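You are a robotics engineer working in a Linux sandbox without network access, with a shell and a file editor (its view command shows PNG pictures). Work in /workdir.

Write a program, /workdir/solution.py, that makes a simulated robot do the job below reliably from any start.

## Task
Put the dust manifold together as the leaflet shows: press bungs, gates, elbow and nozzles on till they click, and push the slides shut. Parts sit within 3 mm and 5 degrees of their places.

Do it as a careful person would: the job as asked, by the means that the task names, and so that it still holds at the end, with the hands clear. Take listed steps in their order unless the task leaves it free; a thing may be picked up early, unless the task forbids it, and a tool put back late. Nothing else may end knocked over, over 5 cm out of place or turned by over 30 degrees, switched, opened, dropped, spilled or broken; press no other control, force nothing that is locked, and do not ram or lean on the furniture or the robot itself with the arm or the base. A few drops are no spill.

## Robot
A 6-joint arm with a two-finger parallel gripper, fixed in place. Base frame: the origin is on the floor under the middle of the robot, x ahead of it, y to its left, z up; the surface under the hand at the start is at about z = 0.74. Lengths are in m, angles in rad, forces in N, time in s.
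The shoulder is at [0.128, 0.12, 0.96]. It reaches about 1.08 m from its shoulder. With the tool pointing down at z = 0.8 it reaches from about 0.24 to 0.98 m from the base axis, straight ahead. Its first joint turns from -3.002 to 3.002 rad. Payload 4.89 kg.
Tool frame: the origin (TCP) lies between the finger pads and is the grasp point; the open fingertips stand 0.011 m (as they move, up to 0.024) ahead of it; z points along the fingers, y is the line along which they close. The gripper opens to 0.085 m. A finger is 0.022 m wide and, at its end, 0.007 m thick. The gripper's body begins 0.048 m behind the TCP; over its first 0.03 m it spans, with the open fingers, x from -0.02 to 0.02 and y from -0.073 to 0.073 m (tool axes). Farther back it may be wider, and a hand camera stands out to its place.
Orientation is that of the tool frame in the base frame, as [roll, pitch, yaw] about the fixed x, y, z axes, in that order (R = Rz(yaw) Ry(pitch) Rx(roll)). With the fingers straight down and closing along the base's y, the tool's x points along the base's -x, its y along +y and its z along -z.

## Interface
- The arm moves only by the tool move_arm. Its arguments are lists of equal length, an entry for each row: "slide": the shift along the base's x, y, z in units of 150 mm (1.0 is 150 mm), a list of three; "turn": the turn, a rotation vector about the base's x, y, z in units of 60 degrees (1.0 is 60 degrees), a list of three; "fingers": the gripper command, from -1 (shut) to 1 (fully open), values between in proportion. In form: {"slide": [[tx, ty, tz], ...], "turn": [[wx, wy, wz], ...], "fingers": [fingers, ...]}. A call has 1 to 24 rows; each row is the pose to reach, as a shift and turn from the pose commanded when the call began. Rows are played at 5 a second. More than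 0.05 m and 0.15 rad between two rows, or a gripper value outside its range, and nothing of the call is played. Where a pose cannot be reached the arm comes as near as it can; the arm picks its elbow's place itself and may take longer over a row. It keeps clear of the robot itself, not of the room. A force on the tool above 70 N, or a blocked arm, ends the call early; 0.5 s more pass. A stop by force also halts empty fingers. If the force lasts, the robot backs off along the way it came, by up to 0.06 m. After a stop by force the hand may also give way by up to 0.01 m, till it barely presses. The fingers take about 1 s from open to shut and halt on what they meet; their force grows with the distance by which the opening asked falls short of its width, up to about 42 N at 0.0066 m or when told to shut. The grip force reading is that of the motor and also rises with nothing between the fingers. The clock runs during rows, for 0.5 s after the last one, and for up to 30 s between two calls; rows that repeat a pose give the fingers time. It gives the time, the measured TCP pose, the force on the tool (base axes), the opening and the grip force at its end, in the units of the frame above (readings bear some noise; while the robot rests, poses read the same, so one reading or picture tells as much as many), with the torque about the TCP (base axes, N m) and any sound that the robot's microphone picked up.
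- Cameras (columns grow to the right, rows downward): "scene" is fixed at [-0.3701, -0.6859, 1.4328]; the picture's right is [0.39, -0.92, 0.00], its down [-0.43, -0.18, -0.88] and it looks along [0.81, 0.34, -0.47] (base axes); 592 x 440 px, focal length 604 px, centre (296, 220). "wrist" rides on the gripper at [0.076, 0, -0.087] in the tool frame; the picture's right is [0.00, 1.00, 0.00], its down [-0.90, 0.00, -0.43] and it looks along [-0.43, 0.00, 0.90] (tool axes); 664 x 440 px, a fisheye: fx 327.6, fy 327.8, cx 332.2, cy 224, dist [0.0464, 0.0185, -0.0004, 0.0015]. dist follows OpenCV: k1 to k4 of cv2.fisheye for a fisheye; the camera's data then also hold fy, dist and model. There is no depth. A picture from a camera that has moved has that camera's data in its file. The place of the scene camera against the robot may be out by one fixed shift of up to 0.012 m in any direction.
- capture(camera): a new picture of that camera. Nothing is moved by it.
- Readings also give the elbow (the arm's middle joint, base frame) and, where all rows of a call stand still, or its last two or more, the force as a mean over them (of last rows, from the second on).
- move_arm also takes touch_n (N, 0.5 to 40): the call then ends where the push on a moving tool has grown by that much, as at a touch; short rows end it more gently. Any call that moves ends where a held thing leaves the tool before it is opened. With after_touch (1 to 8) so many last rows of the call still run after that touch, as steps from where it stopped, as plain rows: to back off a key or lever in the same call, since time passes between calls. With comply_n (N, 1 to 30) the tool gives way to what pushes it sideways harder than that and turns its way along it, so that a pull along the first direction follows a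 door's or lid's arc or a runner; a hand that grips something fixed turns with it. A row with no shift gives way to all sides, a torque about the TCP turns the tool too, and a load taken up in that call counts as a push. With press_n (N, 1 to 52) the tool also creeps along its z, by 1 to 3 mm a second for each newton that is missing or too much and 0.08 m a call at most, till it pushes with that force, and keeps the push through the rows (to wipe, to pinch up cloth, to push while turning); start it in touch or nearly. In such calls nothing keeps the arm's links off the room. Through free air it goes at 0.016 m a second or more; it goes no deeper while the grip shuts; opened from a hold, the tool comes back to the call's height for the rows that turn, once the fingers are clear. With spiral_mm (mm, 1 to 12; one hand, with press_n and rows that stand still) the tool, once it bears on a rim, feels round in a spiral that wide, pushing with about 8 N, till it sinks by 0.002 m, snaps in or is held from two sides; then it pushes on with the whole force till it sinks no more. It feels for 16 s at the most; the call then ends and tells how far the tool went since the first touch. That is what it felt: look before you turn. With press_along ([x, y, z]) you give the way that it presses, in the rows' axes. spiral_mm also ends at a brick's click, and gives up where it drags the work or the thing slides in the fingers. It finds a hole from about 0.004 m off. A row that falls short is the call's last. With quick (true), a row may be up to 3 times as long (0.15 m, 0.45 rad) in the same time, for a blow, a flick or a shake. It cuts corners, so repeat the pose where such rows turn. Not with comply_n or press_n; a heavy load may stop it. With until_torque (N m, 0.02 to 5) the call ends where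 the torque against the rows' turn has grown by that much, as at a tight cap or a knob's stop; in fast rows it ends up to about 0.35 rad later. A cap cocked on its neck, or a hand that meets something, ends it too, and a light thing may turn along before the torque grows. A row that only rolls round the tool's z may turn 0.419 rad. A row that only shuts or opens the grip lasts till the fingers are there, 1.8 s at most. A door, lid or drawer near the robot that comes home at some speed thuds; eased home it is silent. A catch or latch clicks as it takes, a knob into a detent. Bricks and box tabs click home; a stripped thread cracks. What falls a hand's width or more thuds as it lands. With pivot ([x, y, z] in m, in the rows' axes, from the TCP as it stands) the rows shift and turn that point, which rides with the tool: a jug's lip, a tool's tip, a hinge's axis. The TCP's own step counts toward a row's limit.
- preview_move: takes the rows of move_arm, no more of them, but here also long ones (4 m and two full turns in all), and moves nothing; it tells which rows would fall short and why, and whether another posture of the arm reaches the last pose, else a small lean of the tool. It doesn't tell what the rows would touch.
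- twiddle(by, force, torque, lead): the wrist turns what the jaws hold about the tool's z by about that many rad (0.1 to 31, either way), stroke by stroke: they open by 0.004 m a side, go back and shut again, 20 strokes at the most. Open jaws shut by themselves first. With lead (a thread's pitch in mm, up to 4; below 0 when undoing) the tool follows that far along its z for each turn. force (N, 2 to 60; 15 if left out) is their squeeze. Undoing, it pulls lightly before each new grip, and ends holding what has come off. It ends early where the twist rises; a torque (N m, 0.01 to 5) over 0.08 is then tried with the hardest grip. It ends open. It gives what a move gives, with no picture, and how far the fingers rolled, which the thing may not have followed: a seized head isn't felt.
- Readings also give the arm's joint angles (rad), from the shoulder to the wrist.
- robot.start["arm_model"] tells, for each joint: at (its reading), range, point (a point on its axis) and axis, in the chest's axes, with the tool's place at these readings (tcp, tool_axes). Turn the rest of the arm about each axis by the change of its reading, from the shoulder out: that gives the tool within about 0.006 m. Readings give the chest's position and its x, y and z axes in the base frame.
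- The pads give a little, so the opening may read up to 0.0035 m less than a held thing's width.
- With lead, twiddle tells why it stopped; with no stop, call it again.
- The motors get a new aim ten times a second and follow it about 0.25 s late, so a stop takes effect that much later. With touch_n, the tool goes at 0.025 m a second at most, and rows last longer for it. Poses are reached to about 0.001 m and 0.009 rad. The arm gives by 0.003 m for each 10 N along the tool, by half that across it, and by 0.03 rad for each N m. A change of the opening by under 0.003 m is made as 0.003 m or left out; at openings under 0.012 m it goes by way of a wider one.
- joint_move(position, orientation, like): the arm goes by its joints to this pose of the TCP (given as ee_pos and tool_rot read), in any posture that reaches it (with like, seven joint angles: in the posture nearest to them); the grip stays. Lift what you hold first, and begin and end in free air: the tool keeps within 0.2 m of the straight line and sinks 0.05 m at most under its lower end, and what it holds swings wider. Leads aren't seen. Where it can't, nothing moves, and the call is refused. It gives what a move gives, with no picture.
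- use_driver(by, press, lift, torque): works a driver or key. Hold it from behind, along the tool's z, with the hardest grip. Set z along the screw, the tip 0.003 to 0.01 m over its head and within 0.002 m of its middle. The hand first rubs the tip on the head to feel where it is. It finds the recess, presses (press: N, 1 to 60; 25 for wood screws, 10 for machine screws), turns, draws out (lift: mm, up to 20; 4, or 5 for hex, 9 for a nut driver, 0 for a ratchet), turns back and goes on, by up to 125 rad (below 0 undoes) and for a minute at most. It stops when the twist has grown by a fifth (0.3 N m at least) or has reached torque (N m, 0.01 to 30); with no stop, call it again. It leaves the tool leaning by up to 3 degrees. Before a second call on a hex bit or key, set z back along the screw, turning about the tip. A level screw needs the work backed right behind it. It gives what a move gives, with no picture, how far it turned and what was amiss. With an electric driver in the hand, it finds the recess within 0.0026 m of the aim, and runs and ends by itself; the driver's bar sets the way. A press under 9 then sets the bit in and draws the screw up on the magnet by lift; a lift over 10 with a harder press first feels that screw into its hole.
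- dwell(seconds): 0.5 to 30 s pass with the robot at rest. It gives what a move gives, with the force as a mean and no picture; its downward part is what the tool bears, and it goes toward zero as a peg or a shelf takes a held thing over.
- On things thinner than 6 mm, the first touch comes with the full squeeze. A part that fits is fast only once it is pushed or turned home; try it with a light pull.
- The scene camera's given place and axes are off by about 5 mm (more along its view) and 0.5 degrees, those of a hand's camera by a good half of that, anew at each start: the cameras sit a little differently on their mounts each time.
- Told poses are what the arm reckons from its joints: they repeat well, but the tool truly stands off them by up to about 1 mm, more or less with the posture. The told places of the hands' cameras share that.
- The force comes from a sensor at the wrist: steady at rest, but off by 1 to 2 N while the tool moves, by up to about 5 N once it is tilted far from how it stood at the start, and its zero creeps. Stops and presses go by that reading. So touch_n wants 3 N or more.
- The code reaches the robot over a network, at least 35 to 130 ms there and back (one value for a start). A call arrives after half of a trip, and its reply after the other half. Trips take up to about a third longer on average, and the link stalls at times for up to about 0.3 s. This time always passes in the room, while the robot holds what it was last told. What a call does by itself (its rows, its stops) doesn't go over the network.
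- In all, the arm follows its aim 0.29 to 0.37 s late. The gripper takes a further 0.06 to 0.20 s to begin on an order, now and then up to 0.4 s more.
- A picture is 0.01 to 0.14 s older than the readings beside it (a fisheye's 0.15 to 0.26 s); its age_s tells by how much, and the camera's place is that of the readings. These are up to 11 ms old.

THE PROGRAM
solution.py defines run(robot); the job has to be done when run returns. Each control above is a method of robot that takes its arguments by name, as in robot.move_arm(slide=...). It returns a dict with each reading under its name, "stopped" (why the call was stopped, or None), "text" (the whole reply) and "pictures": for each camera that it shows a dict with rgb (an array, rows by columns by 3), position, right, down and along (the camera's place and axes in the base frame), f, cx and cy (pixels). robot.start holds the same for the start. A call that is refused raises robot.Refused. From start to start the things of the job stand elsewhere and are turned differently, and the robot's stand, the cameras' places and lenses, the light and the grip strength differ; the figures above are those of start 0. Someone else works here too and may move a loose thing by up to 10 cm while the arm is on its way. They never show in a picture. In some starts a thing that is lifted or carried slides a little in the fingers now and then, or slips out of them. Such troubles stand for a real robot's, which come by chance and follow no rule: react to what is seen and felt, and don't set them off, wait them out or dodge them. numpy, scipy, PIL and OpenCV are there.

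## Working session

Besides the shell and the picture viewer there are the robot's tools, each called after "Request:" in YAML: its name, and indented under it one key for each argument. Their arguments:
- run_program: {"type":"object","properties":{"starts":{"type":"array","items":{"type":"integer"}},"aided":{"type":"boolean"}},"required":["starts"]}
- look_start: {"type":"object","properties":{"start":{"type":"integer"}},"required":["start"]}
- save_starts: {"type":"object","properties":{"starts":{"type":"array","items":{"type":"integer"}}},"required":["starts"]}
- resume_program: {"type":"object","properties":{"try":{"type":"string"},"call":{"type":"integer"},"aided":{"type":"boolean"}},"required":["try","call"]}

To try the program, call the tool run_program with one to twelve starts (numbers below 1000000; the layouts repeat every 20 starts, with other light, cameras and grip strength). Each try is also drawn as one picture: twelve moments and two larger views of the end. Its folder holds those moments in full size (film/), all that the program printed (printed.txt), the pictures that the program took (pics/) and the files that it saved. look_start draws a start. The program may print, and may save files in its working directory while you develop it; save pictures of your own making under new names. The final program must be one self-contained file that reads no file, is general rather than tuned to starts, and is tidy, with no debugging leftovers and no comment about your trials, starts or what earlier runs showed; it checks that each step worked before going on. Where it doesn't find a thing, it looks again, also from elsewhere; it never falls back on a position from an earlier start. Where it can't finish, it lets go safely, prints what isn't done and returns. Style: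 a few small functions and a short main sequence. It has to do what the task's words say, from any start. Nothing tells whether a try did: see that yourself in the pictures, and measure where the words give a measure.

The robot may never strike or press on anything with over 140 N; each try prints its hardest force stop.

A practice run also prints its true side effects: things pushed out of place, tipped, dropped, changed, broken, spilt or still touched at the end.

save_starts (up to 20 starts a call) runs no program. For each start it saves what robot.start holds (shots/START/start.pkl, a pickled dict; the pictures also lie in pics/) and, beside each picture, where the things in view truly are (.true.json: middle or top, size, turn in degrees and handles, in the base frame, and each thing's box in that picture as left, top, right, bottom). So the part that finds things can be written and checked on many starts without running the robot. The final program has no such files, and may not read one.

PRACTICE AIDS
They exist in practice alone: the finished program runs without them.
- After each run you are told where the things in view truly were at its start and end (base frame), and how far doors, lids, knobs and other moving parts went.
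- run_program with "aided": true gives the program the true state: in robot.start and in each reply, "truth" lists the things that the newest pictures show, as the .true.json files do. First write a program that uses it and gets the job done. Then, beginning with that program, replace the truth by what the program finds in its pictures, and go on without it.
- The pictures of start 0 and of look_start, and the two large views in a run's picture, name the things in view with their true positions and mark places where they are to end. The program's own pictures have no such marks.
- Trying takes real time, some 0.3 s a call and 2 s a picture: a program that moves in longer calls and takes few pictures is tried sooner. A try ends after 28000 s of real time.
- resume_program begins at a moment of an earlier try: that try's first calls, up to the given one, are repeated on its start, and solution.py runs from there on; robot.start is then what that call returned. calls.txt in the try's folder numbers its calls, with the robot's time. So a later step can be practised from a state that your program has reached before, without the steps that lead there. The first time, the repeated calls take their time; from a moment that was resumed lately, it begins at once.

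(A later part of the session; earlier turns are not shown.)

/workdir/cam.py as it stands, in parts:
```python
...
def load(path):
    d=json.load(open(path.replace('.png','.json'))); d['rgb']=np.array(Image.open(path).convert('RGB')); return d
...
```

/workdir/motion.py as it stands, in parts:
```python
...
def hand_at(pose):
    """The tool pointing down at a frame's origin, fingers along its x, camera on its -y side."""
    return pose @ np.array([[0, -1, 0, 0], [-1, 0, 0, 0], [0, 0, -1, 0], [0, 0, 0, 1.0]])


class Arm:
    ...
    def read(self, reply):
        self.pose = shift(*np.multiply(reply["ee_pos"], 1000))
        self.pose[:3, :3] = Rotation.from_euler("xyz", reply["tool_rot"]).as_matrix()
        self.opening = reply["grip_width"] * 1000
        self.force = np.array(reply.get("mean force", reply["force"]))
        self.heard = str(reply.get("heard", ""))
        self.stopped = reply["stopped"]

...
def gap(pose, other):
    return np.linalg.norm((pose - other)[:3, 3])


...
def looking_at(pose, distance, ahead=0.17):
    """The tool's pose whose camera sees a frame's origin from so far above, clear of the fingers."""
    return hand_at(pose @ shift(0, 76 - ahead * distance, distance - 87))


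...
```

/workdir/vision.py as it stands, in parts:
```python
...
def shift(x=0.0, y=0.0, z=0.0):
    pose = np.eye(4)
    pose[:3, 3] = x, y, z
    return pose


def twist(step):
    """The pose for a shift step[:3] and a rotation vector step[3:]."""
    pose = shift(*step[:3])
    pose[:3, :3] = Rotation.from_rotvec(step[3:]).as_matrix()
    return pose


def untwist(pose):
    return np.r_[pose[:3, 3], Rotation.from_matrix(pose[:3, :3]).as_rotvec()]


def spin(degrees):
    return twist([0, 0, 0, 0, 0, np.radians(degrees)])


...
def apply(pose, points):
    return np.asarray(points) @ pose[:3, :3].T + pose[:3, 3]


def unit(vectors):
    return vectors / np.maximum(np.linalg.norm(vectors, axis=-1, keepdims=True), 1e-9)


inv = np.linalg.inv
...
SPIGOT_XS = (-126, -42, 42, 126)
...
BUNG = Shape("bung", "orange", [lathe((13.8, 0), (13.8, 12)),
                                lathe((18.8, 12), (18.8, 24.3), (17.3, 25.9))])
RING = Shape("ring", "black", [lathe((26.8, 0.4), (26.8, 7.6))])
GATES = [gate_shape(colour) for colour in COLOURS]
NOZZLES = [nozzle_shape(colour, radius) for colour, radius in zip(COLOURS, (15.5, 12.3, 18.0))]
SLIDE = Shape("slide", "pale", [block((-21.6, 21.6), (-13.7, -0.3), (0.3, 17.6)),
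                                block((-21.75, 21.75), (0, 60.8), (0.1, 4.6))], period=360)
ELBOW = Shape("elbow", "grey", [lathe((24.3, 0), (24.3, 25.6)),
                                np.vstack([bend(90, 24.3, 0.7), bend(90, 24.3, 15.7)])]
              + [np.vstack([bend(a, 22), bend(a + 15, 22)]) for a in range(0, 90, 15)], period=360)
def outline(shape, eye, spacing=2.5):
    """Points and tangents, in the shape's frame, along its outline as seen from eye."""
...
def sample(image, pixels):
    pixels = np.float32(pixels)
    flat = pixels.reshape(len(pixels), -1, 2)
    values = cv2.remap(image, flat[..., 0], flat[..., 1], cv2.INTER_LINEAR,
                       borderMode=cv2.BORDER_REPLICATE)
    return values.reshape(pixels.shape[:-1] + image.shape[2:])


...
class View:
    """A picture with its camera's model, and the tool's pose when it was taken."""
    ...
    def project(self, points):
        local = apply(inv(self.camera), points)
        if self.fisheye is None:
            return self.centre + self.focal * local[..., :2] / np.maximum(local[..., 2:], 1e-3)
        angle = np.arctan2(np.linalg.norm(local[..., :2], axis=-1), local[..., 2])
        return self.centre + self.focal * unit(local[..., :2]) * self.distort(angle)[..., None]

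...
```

```bash
cd /workdir
python3 - <<'E'
import json,glob,pickle,numpy as np
for s in range(20):
    f=glob.glob(f'shots/{s}/pics/*scene*.true.json')[0]
    t=json.load(open(f))
    t=t if isinstance(t,list) else t.get('things',t)
    st=pickle.load(open(f'shots/{s}/start.pkl','rb'))
    sl=[np.round(x['middle'],3).tolist() for x in t if 'slide' in x['name']]
    print(s,sl,st['ee_pos'],st['chest position'])
print(st['arm_model'])
E
cat runs/011_start15/calls.txt | cut -c1-150 | tail -30
```

```text
13 25.3 s move_arm
14 26.4 s move_arm
15 29.0 s move_arm
16 30.1 s move_arm
17 32.5 s move_arm
18 35.4 s move_arm
19 35.4 s capture
20 38.0 s move_arm
21 38.0 s capture
22 40.5 s move_arm
23 40.6 s capture
24 42.1 s move_arm
25 43.1 s move_arm
26 43.2 s capture
27 44.0 s move_arm
28 45.3 s move_arm
29 46.3 s move_arm
30 46.4 s capture
31 47.2 s move_arm
32 49.8 s move_arm
33 51.1 s move_arm
34 51.1 s capture
35 52.2 s move_arm
36 54.6 s move_arm
37 55.5 s move_arm
38 55.5 s capture
39 56.4 s move_arm
40 57.2 s move_arm
41 58.1 s move_arm
42 58.1 s captureTraceback (most recent call last):
  File "<stdin>", line 7, in <module>
KeyError: 'middle'
```

View /workdir/runs/011_start15/film.png

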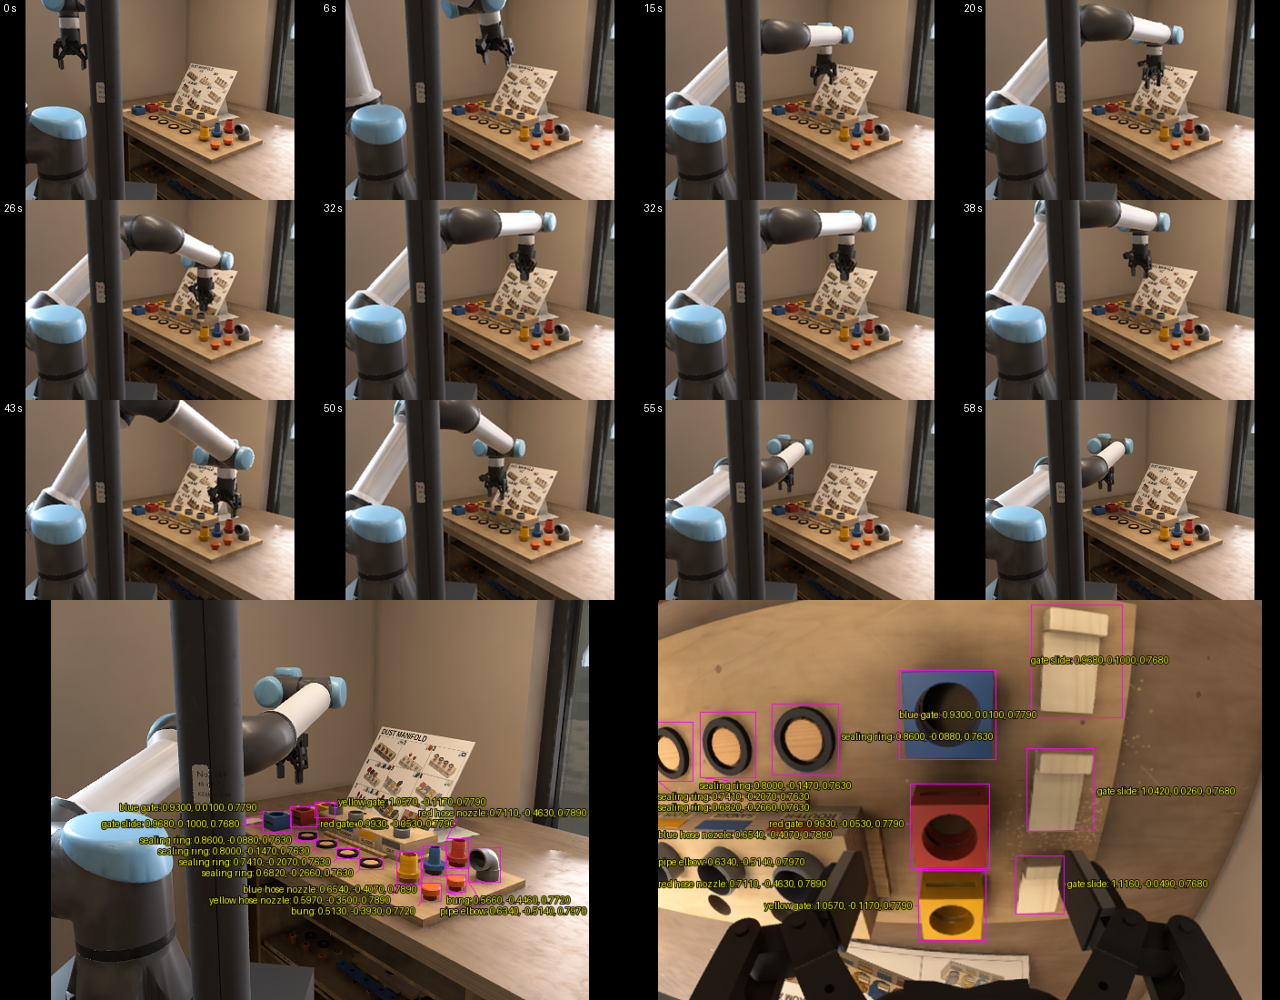

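```bash
cd /workdir; python3 - <<'E'
import json,glob,pickle,numpy as np
for s in range(20):
    f=glob.glob(f'shots/{s}/pics/*scene*.true.json')[0]
    t=json.load(open(f))
    if s==0: print(str(t)[:400])
    t=t if isinstance(t,list) else t.get('things',t)
    st=pickle.load(open(f'shots/{s}/start.pkl','rb'))
    sl=[np.round([v for k,v in x.items() if k.startswith('mid') or k=='position' or k=='centre'][0],3).tolist() for x in t if 'bung' in x['name']]
    print(s,sl,st['ee_pos'],st['chest position'])
print(st['arm_model'])
E

```

```text
{'time_s': 0.0, 'things': [{'name': 'sealing ring', 'centre': [0.718, -0.159, 0.763], 'size': [0.054, 0.054, 0.008], 'yaw': -135.0, 'tilt': 0, 'foot_top_z': [0.759, 0.767], 'box': [261, 227, 285, 242]}, {'name': 'sealing ring', 'centre': [0.659, -0.218, 0.763], 'size': [0.054, 0.054, 0.008], 'yaw': -135.0, 'tilt': 0, 'foot_top_z': [0.759, 0.767], 'box': [273, 244, 298, 260]}, {'name': 'sealing rin
0 [[0.424, -0.516, 0.772], [0.371, -0.463, 0.772]] [0.5626, -0.1302, 1.1102] [0.0, 0.0, 0.9599]
1 [[0.389, -0.481, 0.772], [0.336, -0.428, 0.772]] [0.5703, -0.2605, 1.0591] [-0.0, 0.0, 0.9598]
2 [[0.53, -0.481, 0.772], [0.477, -0.428, 0.772]] [0.5571, -0.0594, 1.0882] [-0.0001, 0.0001, 0.96]
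3 [[0.389, -0.552, 0.772], [0.336, -0.499, 0.772]] [0.4062, -0.2204, 1.0704] [0.0, 0.0002, 0.96]
4 [[0.566, -0.516, 0.772], [0.513, -0.463, 0.772]] [0.343, -0.4502, 1.03] [-0.0001, -0.0001, 0.9599]
5 [[0.389, -0.481, 0.772], [0.336, -0.428, 0.772]] [0.5996, 0.1669, 1.0603] [-0.0, 0.0, 0.96]
6 [[0.566, -0.516, 0.772], [0.513, -0.463, 0.772]] [0.4316, -0.3658, 1.0988] [-0.0001, 0.0, 0.96]
7 [[0.46, -0.552, 0.772], [0.407, -0.499, 0.772]] [0.304, -0.5338, 1.0789] [-0.0002, 0.0, 0.9599]
8 [[0.424, -0.516, 0.772], [0.371, -0.463, 0.772]] [0.5404, 0.1488, 1.0718] [-0.0002, -0.0001, 0.9602]
9 [[0.53, -0.41, 0.772], [0.477, -0.357, 0.772]] [0.5635, -0.1655, 1.1023] [0.0001, -0.0, 0.96]
10 [[0.389, -0.481, 0.772], [0.336, -0.428, 0.772]] [0.4554, -0.3183, 1.0378] [0.0002, 0.0001, 0.96]
11 [[0.495, -0.516, 0.772], [0.442, -0.463, 0.772]] [0.2638, -0.499, 1.025] [0.0001, 0.0001, 0.9599]
12 [[0.424, -0.446, 0.772], [0.371, -0.393, 0.772]] [0.5981, -0.2265, 1.1043] [-0.0, -0.0002, 0.9601]
13 [[0.353, -0.446, 0.772], [0.3, -0.393, 0.772]] [0.631, 0.0959, 1.0689] [-0.0001, -0.0, 0.96]
14 [[0.53, -0.41, 0.772], [0.477, -0.357, 0.772]] [0.3923, -0.4361, 1.1052] [0.0001, 0.0002, 0.9602]
15 [[0.566, -0.446, 0.772], [0.513, -0.393, 0.772]] [0.5289, 0.1852, 1.0694] [0.0001, -0.0001, 0.9599]
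16 [[0.354, -0.445, 0.772], [0.301, -0.392, 0.772]] [0.4804, -0.0793, 1.0483] [-0.0001, 0.0, 0.96]
17 [[0.354, -0.445, 0.772], [0.301, -0.392, 0.772]] [0.5447, 0.0203, 1.0374] [0.0002, 0.0, 0.9601]
18 [[0.495, -0.587, 0.772], [0.442, -0.534, 0.772]] [0.4439, -0.3237, 1.0376] [0.0001, -0.0001, 0.9599]
19 [[0.389, -0.481, 0.772], [0.336, -0.428, 0.772]] [0.56, -0.0246, 1.0707] [0.0001, 0.0002, 0.96]
{'at': [-0.32027, -0.00698, 0.0, 1.76243, 1.7551, 1.5708, -0.32044], 'range': [[-2.96706, 2.96706], [-1.65806, 1.95477], [0.0, 0.0], [0.03491, 2.86234], [-1.15192, 4.76475], [-2.96706, 2.96706], [-3.05433, 3.05433]], 'point': [[0.06, 0.0, 0.0], [0.1034, 0.131, 0.0], [0.1034, 0.131, 0.0], [0.0594, 0.0076, 0.425], [0.4251, -0.1137, 0.353], [0.4651, 0.0068, 0.353], [0.56, -0.0247, 0.253]], 'axis': [[0.0, 0.0, 1.0], [0.3148, 0.9492, 0.0], [0.0, 0.0, 0.0], [0.3148, 0.9492, 0.0], [-0.3148, -0.9492, 0.0], [-0.9492, 0.3148, 0.0004], [-0.0004, 0.0002, -1.0]], 'slides': [False, False, False, False, False, False, False], 'tcp': [0.5599, -0.0246, 0.1109], 'tool_axes': [[-1.0, -0.0003, 0.0004], [-0.0003, 1.0, 0.0002], [-0.0004, 0.0002, -1.0]]}
```

```bash
cd /workdir; cat > t2.py <<'E'
exec(open('vision.py').read()+open('motion.py').read())
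import pickle
def stretch(tool):
    wrist = tool[:3,3] - 242*tool[:3,2] - [60,0,960]
    b = np.arctan2(wrist[1],wrist[0]) - np.arcsin(134/np.linalg.norm(wrist[:2]))
    side=np.array([-np.sin(b),np.cos(b),0])
    return np.linalg.norm(wrist-134*side-100*unit(np.cross(tool[:3,2],side)))
for s in (0,7,15,18):
    m,mount,wood,out=pickle.load(open(f'runs/011_start{s}/survey.pkl','rb'))
    want=[looking_at(m@shift(x,y,-50),d) for x,y,d in [(-270,-50,330),(0,-50,330),(270,-50,330),(290,-70,210),(290,30,210),(0,-96,190),(-290,-110,190),(-290,10,190)]]
    print(s,[(round(stretch(w)),round(stretch(o[1]),1),round(gap(w,o[1]),1),np.degrees(np.linalg.norm(untwist(inv(w)@o[1])[3:])).round(1)) for w,o in zip(want,out)])
def lean(d): return twist([0,0,0,np.radians(d),0,0])
for name,o in (('4',(838.4,-315.5)),('15',(838.4,-245)),('2',(803,-280)),('18',(767.5,-386))):
    m=shift(*o,809.3)@spin(-135)
    for part,p,back in (('far slide',(-335,153-96-30,-41),22),('mid slide',(-335,48-96-30,-41),22),('ygate',(-245,64,-25),15),('rgate',(-245,-26,-25),15),('rspig gate',(-126,0,33),15),('rnoz',(-126,0,75),20)):
        print(name,part,[(t,round(stretch(hand_at(m@shift(*p)@lean(t))@shift(z=-back)))) for t in (0,10,20,30,35,40,45,50)])
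E
python3 t2.py; ls runs/011_start15/film; python3 - <<'E'
from PIL import Image
import glob
fs=sorted(glob.glob('/workdir/runs/011_start3/film/*'))
print(fs,Image.open(fs[0]).size)
E
```

```text
0 [(757, np.float64(757.2), np.float64(0.5), np.float64(0.3)), (636, np.float64(636.6), np.float64(0.2), np.float64(0.3)), (602, np.float64(602.4), np.float64(0.2), np.float64(0.3)), (557, np.float64(557.6), np.float64(0.7), np.float64(0.3)), (655, np.float64(655.8), np.float64(0.4), np.float64(0.3)), (566, np.float64(566.4), np.float64(0.4), np.float64(0.3)), (701, np.float64(701.4), np.float64(0.4), np.float64(0.3)), (795, np.float64(795.3), np.float64(0.4), np.float64(0.3))]
7 [(795, np.float64(794.9), np.float64(0.9), np.float64(0.1)), (680, np.float64(679.9), np.float64(0.4), np.float64(0.0)), (649, np.float64(649.4), np.float64(0.7), np.float64(0.1)), (608, np.float64(608.7), np.float64(0.7), np.float64(0.1)), (706, np.float64(706.7), np.float64(0.6), np.float64(0.1)), (614, np.float64(614.3), np.float64(0.8), np.float64(0.1)), (739, np.float64(739.0), np.float64(0.3), np.float64(0.0)), (836, np.float64(817.2), np.float64(42.6), np.float64(0.2))]
15 [(885, np.float64(817.4), np.float64(165.8), np.float64(0.2)), (735, np.float64(733.9), np.float64(0.4), np.float64(0.2)), (654, np.float64(652.6), np.float64(0.9), np.float64(0.2)), (609, np.float64(607.4), np.float64(0.7), np.float64(0.2)), (706, np.float64(705.3), np.float64(0.5), np.float64(0.2)), (673, np.float64(672.4), np.float64(0.6), np.float64(0.2)), (839, np.float64(817.3), np.float64(47.1), np.float64(0.4)), (926, np.float64(817.0), np.float64(129.8), np.float64(0.8))]
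18 [(834, np.float64(816.6), np.float64(45.0), np.float64(0.4)), (723, np.float64(722.8), np.float64(0.4), np.float64(0.4)), (693, np.float64(692.5), np.float64(0.7), np.float64(0.4)), (655, np.float64(653.7), np.float64(0.7), np.float64(0.4)), (753, np.float64(752.6), np.float64(1.2), np.float64(0.4)), (660, np.float64(659.5), np.float64(0.2), np.float64(0.4)), (779, np.float64(778.8), np.float64(0.6), np.float64(0.4)), (878, np.float64(817.2), np.float64(86.8), np.float64(0.4))]
4 far slide [(0, 933), (10, 898), (20, 866), (30, 841), (35, 831), (40, 823), (45, 817), (50, 814)]
4 mid slide [(0, 854), (10, 821), (20, 791), (30, 768), (35, 758), (40, 751), (45, 746), (50, 744)]
4 ygate [(0, 909), (10, 872), (20, 839), (30, 812), (35, 801), (40, 792), (45, 786), (50, 782)]
4 rgate [(0, 836), (10, 800), (20, 768), (30, 742), (35, 732), (40, 724), (45, 718), (50, 715)]
4 rspig gate [(0, 799), (10, 759), (20, 722), (30, 691), (35, 678), (40, 667), (45, 659), (50, 653)]
4 rnoz [(0, 808), (10, 767), (20, 728), (30, 694), (35, 680), (40, 667), (45, 657), (50, 650)]
15 far slide [(0, 929), (10, 896), (20, 866), (30, 842), (35, 833), (40, 825), (45, 820), (50, 818)]
15 mid slide [(0, 855), (10, 824), (20, 797), (30, 775), (35, 767), (40, 760), (45, 756), (50, 754)]
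15 ygate [(0, 898), (10, 863), (20, 832), (30, 806), (35, 796), (40, 788), (45, 782), (50, 779)]
15 rgate [(0, 829), (10, 795), (20, 766), (30, 741), (35, 732), (40, 724), (45, 719), (50, 717)]
15 rspig gate [(0, 784), (10, 745), (20, 711), (30, 681), (35, 669), (40, 659), (45, 651), (50, 646)]
15 rnoz [(0, 793), (10, 754), (20, 717), (30, 685), (35, 671), (40, 659), (45, 650), (50, 643)]
2 far slide [(0, 895), (10, 860), (20, 830), (30, 805), (35, 795), (40, 788), (45, 782), (50, 780)]
2 mid slide [(0, 818), (10, 786), (20, 758), (30, 735), (35, 726), (40, 720), (45, 715), (50, 713)]
2 ygate [(0, 868), (10, 832), (20, 799), (30, 773), (35, 762), (40, 754), (45, 748), (50, 744)]
2 rgate [(0, 796), (10, 761), (20, 731), (30, 705), (35, 695), (40, 688), (45, 682), (50, 680)]
2 rspig gate [(0, 756), (10, 716), (20, 680), (30, 650), (35, 637), (40, 626), (45, 618), (50, 613)]
2 rnoz [(0, 766), (10, 725), (20, 687), (30, 653), (35, 639), (40, 627), (45, 617), (50, 610)]
18 far slide [(0, 872), (10, 834), (20, 801), (30, 773), (35, 763), (40, 754), (45, 748), (50, 745)]
18 mid slide [(0, 787), (10, 752), (20, 720), (30, 694), (35, 684), (40, 676), (45, 671), (50, 669)]
18 ygate [(0, 856), (10, 816), (20, 781), (30, 753), (35, 741), (40, 732), (45, 725), (50, 721)]
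18 rgate [(0, 778), (10, 740), (20, 706), (30, 678), (35, 667), (40, 658), (45, 652), (50, 648)]
18 rspig gate [(0, 753), (10, 710), (20, 671), (30, 638), (35, 624), (40, 612), (45, 603), (50, 597)]
18 rnoz [(0, 763), (10, 719), (20, 677), (30, 641), (35, 626), (40, 612), (45, 601), (50, 593)]
00_0s.png
01_6s.png
02_15s.png
03_20s.png
04_26s.png
05_32s.png
06_32s.png
07_38s.png
08_43s.png
09_50s.png
10_55s.png
11_58s.png
['/workdir/runs/011_start3/film/00_0s.png', '/workdir/runs/011_start3/film/01_5s.png', '/workdir/runs/011_start3/film/02_15s.png', '/workdir/runs/011_start3/film/03_15s.png', '/workdir/runs/011_start3/film/04_21s.png', '/workdir/runs/011_start3/film/05_27s.png', '/workdir/runs/011_start3/film/06_33s.png', '/workdir/runs/011_start3/film/07_39s.png', '/workdir/runs/011_start3/film/08_45s.png', '/workdir/runs/011_start3/film/09_45s.png', '/workdir/runs/011_start3/film/10_51s.png', '/workdir/runs/011_start3/film/11_55s.png'] (640, 400)
```

```bash
cd /workdir
cat > t3.py <<'E'
exec(open('t2.py').read().split('for s in')[0])
def lean(d): return twist([0,0,0,np.radians(d),0,0])
for name,o in (('4',(838.4,-315.5)),('15',(838.4,-245))):
    m=shift(*o,809.3)@spin(-135)
    for part,p,back in (('far slide',(-335,153-96-30,-39),20),('ygate',(-245,64,-25),15)):
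      for turn in (0,10,18,25,35,45,60,90):
        print(name,part,turn,[(t,round(stretch(hand_at(m@shift(*p)@spin(turn)@lean(t))@shift(z=-back)))) for t in (20,30,35,40,45,50)])
E
python3 t3.py; python3 - <<'E'
from PIL import Image
W=Image.new('RGB',(1500,1000))
for i,f in enumerate(['011_start3/film/01_5s.png','011_start3/film/03_15s.png','011_start3/film/04_21s.png','011_start3/film/07_39s.png','011_start3/film/10_51s.png','011_start3/film/00_0s.png']):
    W.paste(Image.open('/workdir/runs/'+f).crop((150,0,480,330)).resize((500,500),Image.LANCZOS),((i%3)*500,(i//3)*500))
W.save('/workdir/v/a.png')
E
```

```text
4 far slide 0 [(20, 867), (30, 841), (35, 831), (40, 823), (45, 818), (50, 815)]
4 far slide 10 [(20, 858), (30, 829), (35, 817), (40, 808), (45, 801), (50, 797)]
4 far slide 18 [(20, 853), (30, 821), (35, 808), (40, 798), (45, 790), (50, 785)]
4 far slide 25 [(20, 849), (30, 816), (35, 803), (40, 792), (45, 783), (50, 777)]
4 far slide 35 [(20, 846), (30, 812), (35, 798), (40, 786), (45, 777), (50, 770)]
4 far slide 45 [(20, 846), (30, 811), (35, 797), (40, 785), (45, 776), (50, 769)]
4 far slide 60 [(20, 851), (30, 818), (35, 804), (40, 792), (45, 784), (50, 777)]
4 far slide 90 [(20, 877), (30, 854), (35, 845), (40, 836), (45, 830), (50, 825)]
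4 ygate 0 [(20, 839), (30, 812), (35, 801), (40, 792), (45, 786), (50, 782)]
4 ygate 10 [(20, 831), (30, 801), (35, 789), (40, 779), (45, 771), (50, 766)]
4 ygate 18 [(20, 827), (30, 795), (35, 782), (40, 771), (45, 762), (50, 756)]
4 ygate 25 [(20, 825), (30, 791), (35, 777), (40, 766), (45, 757), (50, 750)]
4 ygate 35 [(20, 823), (30, 789), (35, 775), (40, 763), (45, 753), (50, 747)]
4 ygate 45 [(20, 824), (30, 790), (35, 776), (40, 764), (45, 755), (50, 748)]
4 ygate 60 [(20, 831), (30, 799), (35, 786), (40, 775), (45, 766), (50, 760)]
4 ygate 90 [(20, 861), (30, 841), (35, 832), (40, 825), (45, 818), (50, 814)]
15 far slide 0 [(20, 867), (30, 843), (35, 833), (40, 826), (45, 821), (50, 819)]
15 far slide 10 [(20, 857), (30, 829), (35, 818), (40, 809), (45, 803), (50, 799)]
15 far slide 18 [(20, 851), (30, 820), (35, 808), (40, 798), (45, 791), (50, 786)]
15 far slide 25 [(20, 847), (30, 814), (35, 801), (40, 791), (45, 782), (50, 777)]
15 far slide 35 [(20, 843), (30, 809), (35, 795), (40, 783), (45, 774), (50, 768)]
15 far slide 45 [(20, 842), (30, 807), (35, 793), (40, 781), (45, 771), (50, 765)]
15 far slide 60 [(20, 845), (30, 811), (35, 797), (40, 785), (45, 776), (50, 770)]
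15 far slide 90 [(20, 869), (30, 844), (35, 833), (40, 824), (45, 817), (50, 812)]
15 ygate 0 [(20, 832), (30, 806), (35, 796), (40, 788), (45, 782), (50, 779)]
15 ygate 10 [(20, 823), (30, 794), (35, 782), (40, 773), (45, 766), (50, 761)]
15 ygate 18 [(20, 818), (30, 787), (35, 774), (40, 764), (45, 756), (50, 750)]
15 ygate 25 [(20, 815), (30, 782), (35, 769), (40, 758), (45, 749), (50, 743)]
15 ygate 35 [(20, 813), (30, 778), (35, 764), (40, 753), (45, 743), (50, 737)]
15 ygate 45 [(20, 813), (30, 778), (35, 764), (40, 752), (45, 743), (50, 736)]
15 ygate 60 [(20, 818), (30, 785), (35, 772), (40, 760), (45, 751), (50, 745)]
15 ygate 90 [(20, 845), (30, 823), (35, 813), (40, 805), (45, 799), (50, 794)]
```

View /workdir/v/a.png

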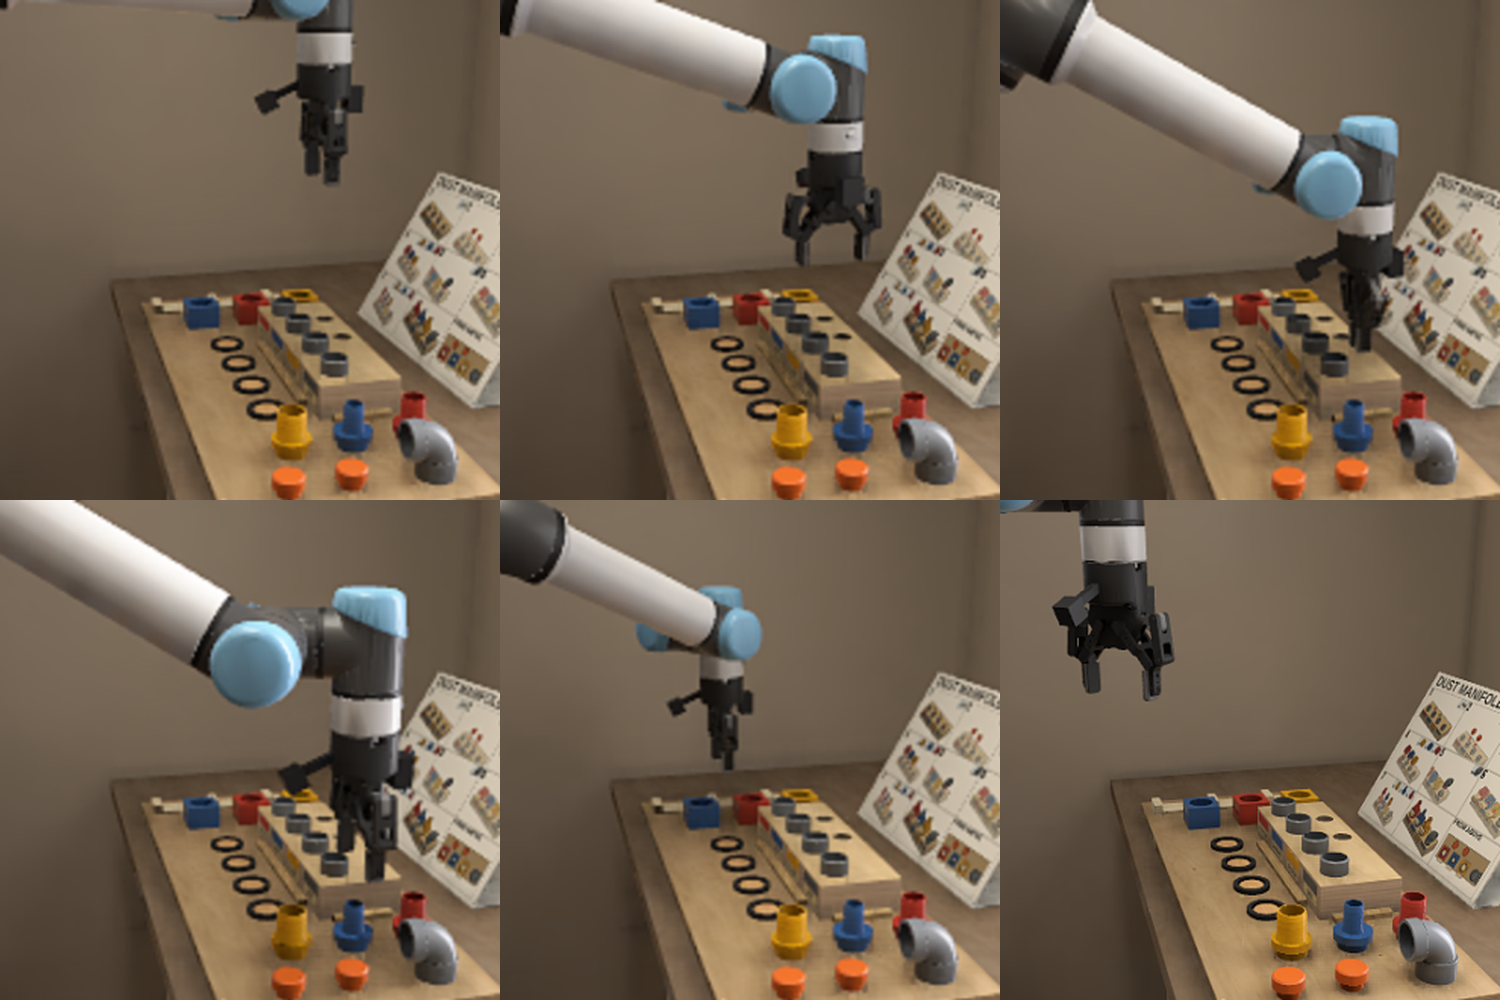

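```bash
cd /workdir; cat > dev.py <<'E'
import pickle,time
from PIL import Image, ImageDraw
exec(open('vision.py').read()+open('motion.py').read())
KIT=[(BUNG,335,45,0),(BUNG,335,-30,0)]+[(RING,x,0,0) for x in SPIGOT_XS]+[(GATES[0],-245,70,0),(GATES[1],-245,-20,0),(GATES[2],-245,160,0),(ELBOW,335,150,-90)]+[(SLIDE,-335,v-23.5,0) for v in(-57,48,153)]+[(NOZZLES[0],245,160,0),(NOZZLES[1],245,80,0),(NOZZLES[2],245,0,0)]
def survey(s):
    m,mount,wood,out=pickle.load(open(f'runs/011_start{s}/survey.pkl','rb'))
    return m,[View(p,t,o,mount,wood) for p,t,o in out]
def kit(m): return [(sh,m@shift(u,v-96,-50)@spin(a)) for sh,u,v,a in KIT]
def draw(view,items,k=2,gain=1.0):
    im=Image.fromarray(np.uint8(np.clip(view.rgb*gain*(0.6+0.4*view.clear[...,None]),0,255))).resize((664*k,440*k),Image.BICUBIC); d=ImageDraw.Draw(im)
    for sh,pose in items:
        pts=np.vstack([outline(sh,apply(inv(pose),view.camera[:3,3]))[0]]+sh.bores)
        for x,y in (view.project(apply(pose,pts))+.5)*k: d.point((x,y),fill=(0,255,0))
    return im.rotate(180)
def sheet(ims,cols,name='v/a.png'):
    w,h=ims[0].size; W=Image.new('RGB',(w*cols,h*((len(ims)+cols-1)//cols)))
    for i,im in enumerate(ims): W.paste(im,((i%cols)*w,(i//cols)*h))
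    W.save(name)
E
cat > t4.py <<'E'
exec(open('dev.py').read())
np.set_printoptions(precision=2,suppress=True,linewidth=200)
pts={'bung':[(0,0,26),(8,0,26),(0,-19,18)],'ring':[(24,0,8),(-24,0,8),(0,24,8)],'gate':[(24,24,40),(-24,-24,40),(0,-28,8)],'elbow':[(10,0,68),(25,0,73),(-20,0,40)],'slide':[(0,-7,18),(0,30,4.6),(0,50,4.6)],'nozzle':[(0,-21,23),(0,-15,40),(0,-25,18)]}
st={}
for s in (0,3,7,12,15,18):
    m,vs=survey(s)
    for v in vs:
        for sh,p in kit(m):
            P=apply(p,pts[sh.name.split()[-1]]); px=v.project(P)
            if sample(v.clear,px).min()<1 or np.linalg.norm((P[0]-v.camera[:3,3])[:2])>170: continue
            st.setdefault(sh.name,[]).extend(np.c_[sample(v.chroma,px)-v.wood,sample(v.brightness,px)])
        P=apply(m,[(u,-96+vv,-50) for u in range(-370,380,40) for vv in (-95,-70)]); px=v.project(P); ok=(sample(v.clear,px)>.99)&(np.linalg.norm((P-v.camera[:3,3])[:,:2],axis=1)<170)
        st.setdefault('board',[]).extend(np.c_[sample(v.chroma,px)-v.wood,sample(v.brightness,px)][ok])
        P=apply(m,[(u,-96+vv,-69) for u in (-420,-450,420,450) for vv in (-50,0,50,100)]); px=v.project(P); ok=(sample(v.clear,px)>.99)&(np.linalg.norm((P-v.camera[:3,3])[:,:2],axis=1)<200)
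        st.setdefault('table',[]).extend(np.c_[sample(v.chroma,px)-v.wood,sample(v.brightness,px)][ok])
for k,a in st.items(): print(k,len(a),*np.percentile(a,[10,50,90],axis=0).T)
ims=[]
for s in (0,7,18):
    m,vs=survey(s); ims+=[draw(vs[i],kit(m),1) for i in (4,6)]
sheet(ims,2)
E
python3 t4.py
```

```text
ring 204 [-0.12 -0.1  -0.06] [0.19 0.25 0.28] [3.83 4.1  4.32]
red gate 39 [0.33 0.61 0.79] [-0.03  0.13  0.21] [4.03 4.56 4.84]
blue gate 39 [-0.48 -0.39 -0.09] [0.28 0.59 0.64] [4.46 4.64 4.88]
slide 78 [-0.06 -0.05 -0.03] [0.05 0.07 0.09] [4.82 5.02 5.28]
board 247 [0.01 0.03 0.05] [-0.03 -0.    0.03] [4.76 5.03 5.27]
table 213 [-0.01 -0.    0.05] [0.03 0.1  0.13] [4.32 4.91 5.19]
bung 69 [0.29 0.41 0.51] [-0.36 -0.21 -0.14] [4.63 5.03 5.17]
elbow 54 [-0.2  -0.17 -0.09] [0.21 0.32 0.35] [5.02 5.33 5.56]
red nozzle 54 [0.58 0.85 0.95] [-0.06  0.02  0.13] [4.06 4.36 4.62]
blue nozzle 54 [-0.59 -0.31 -0.19] [0.41 0.53 0.69] [4.18 4.61 5.08]
yellow nozzle 36 [0.07 0.13 0.21] [-0.77 -0.44 -0.21] [3.99 4.86 5.11]
yellow gate 3 [0.12 0.16 0.29] [-0.84 -0.77 -0.49] [3.93 4.72 4.89]
```

View /workdir/v/a.png

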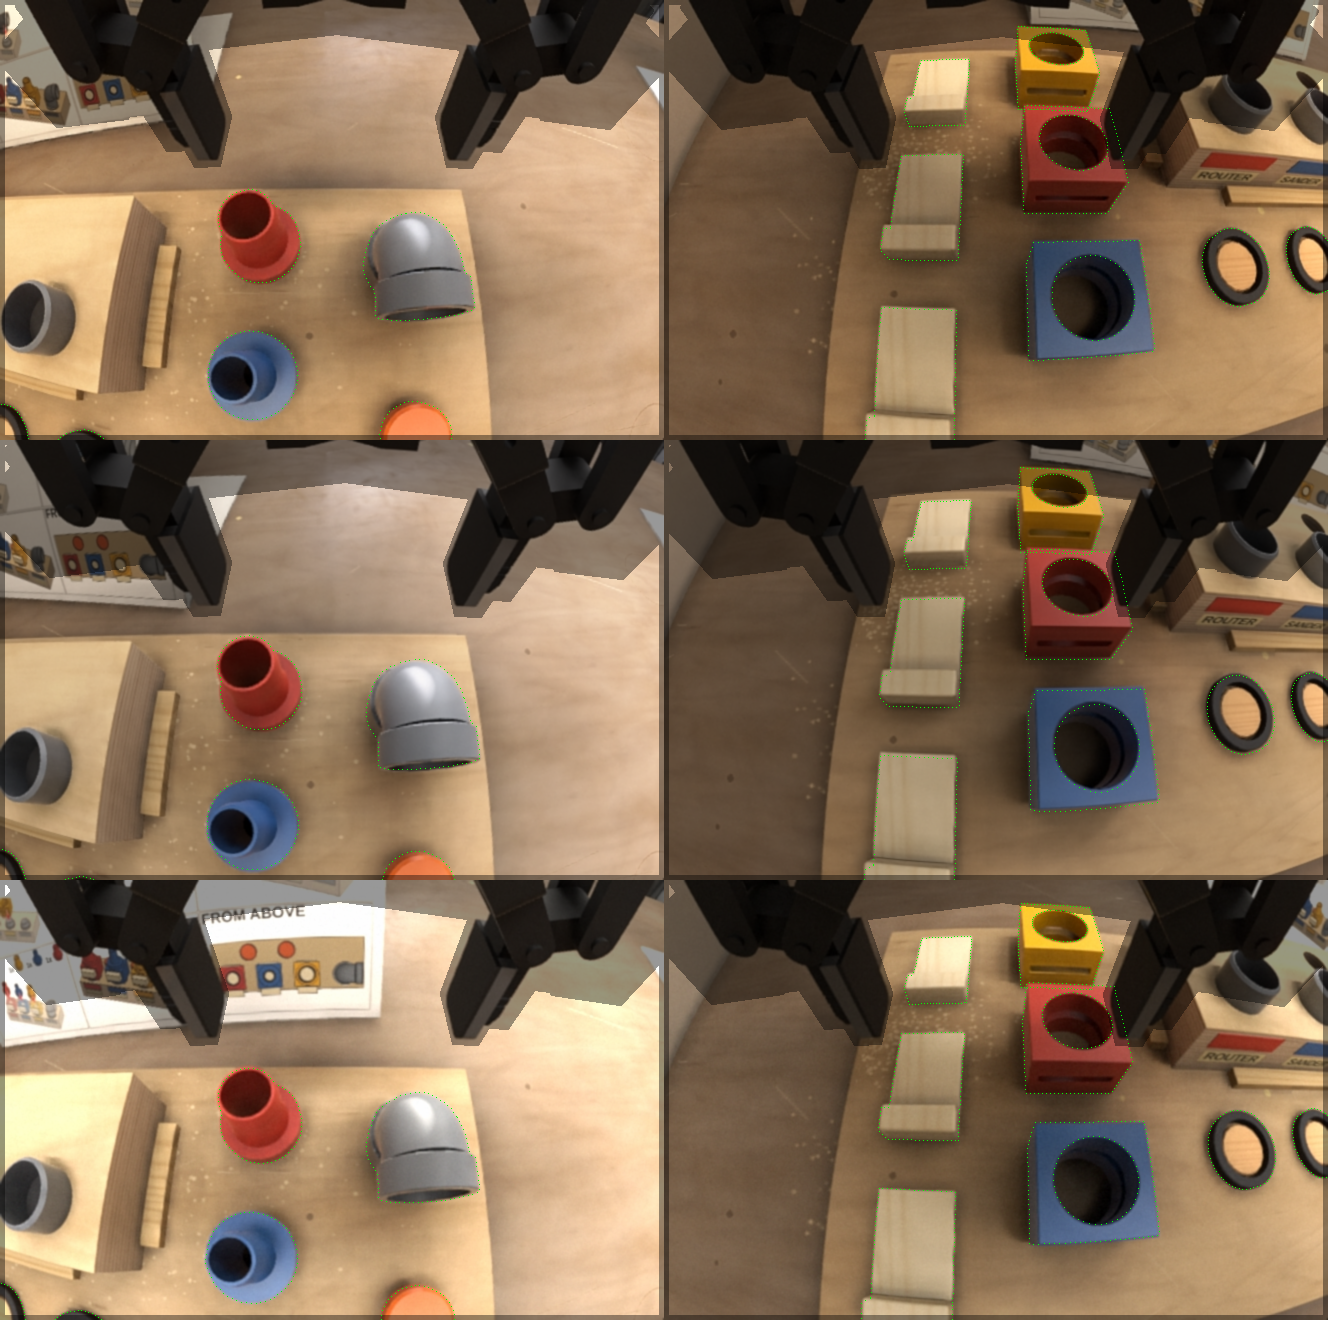

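```bash
cd /workdir; cat > t5.py <<'E'
exec(open('dev.py').read())
ims=[]
for s in (0,3,7,12,15,18):
    m,vs=survey(s)
    for i in (0,6):
        v=vs[i]; own=v.chroma-v.wood
        a=np.dstack([128+own[...,0]*900]*3); b=np.dstack([128+own[...,1]*900]*3)
        ims+=[Image.fromarray(np.uint8(np.clip(x,0,255))).rotate(180).crop((120,30,440,400)).resize((240,278)) for x in (v.rgb,a,b)]
sheet(ims,6)
E
python3 t5.py
```

```text
(no output)
```

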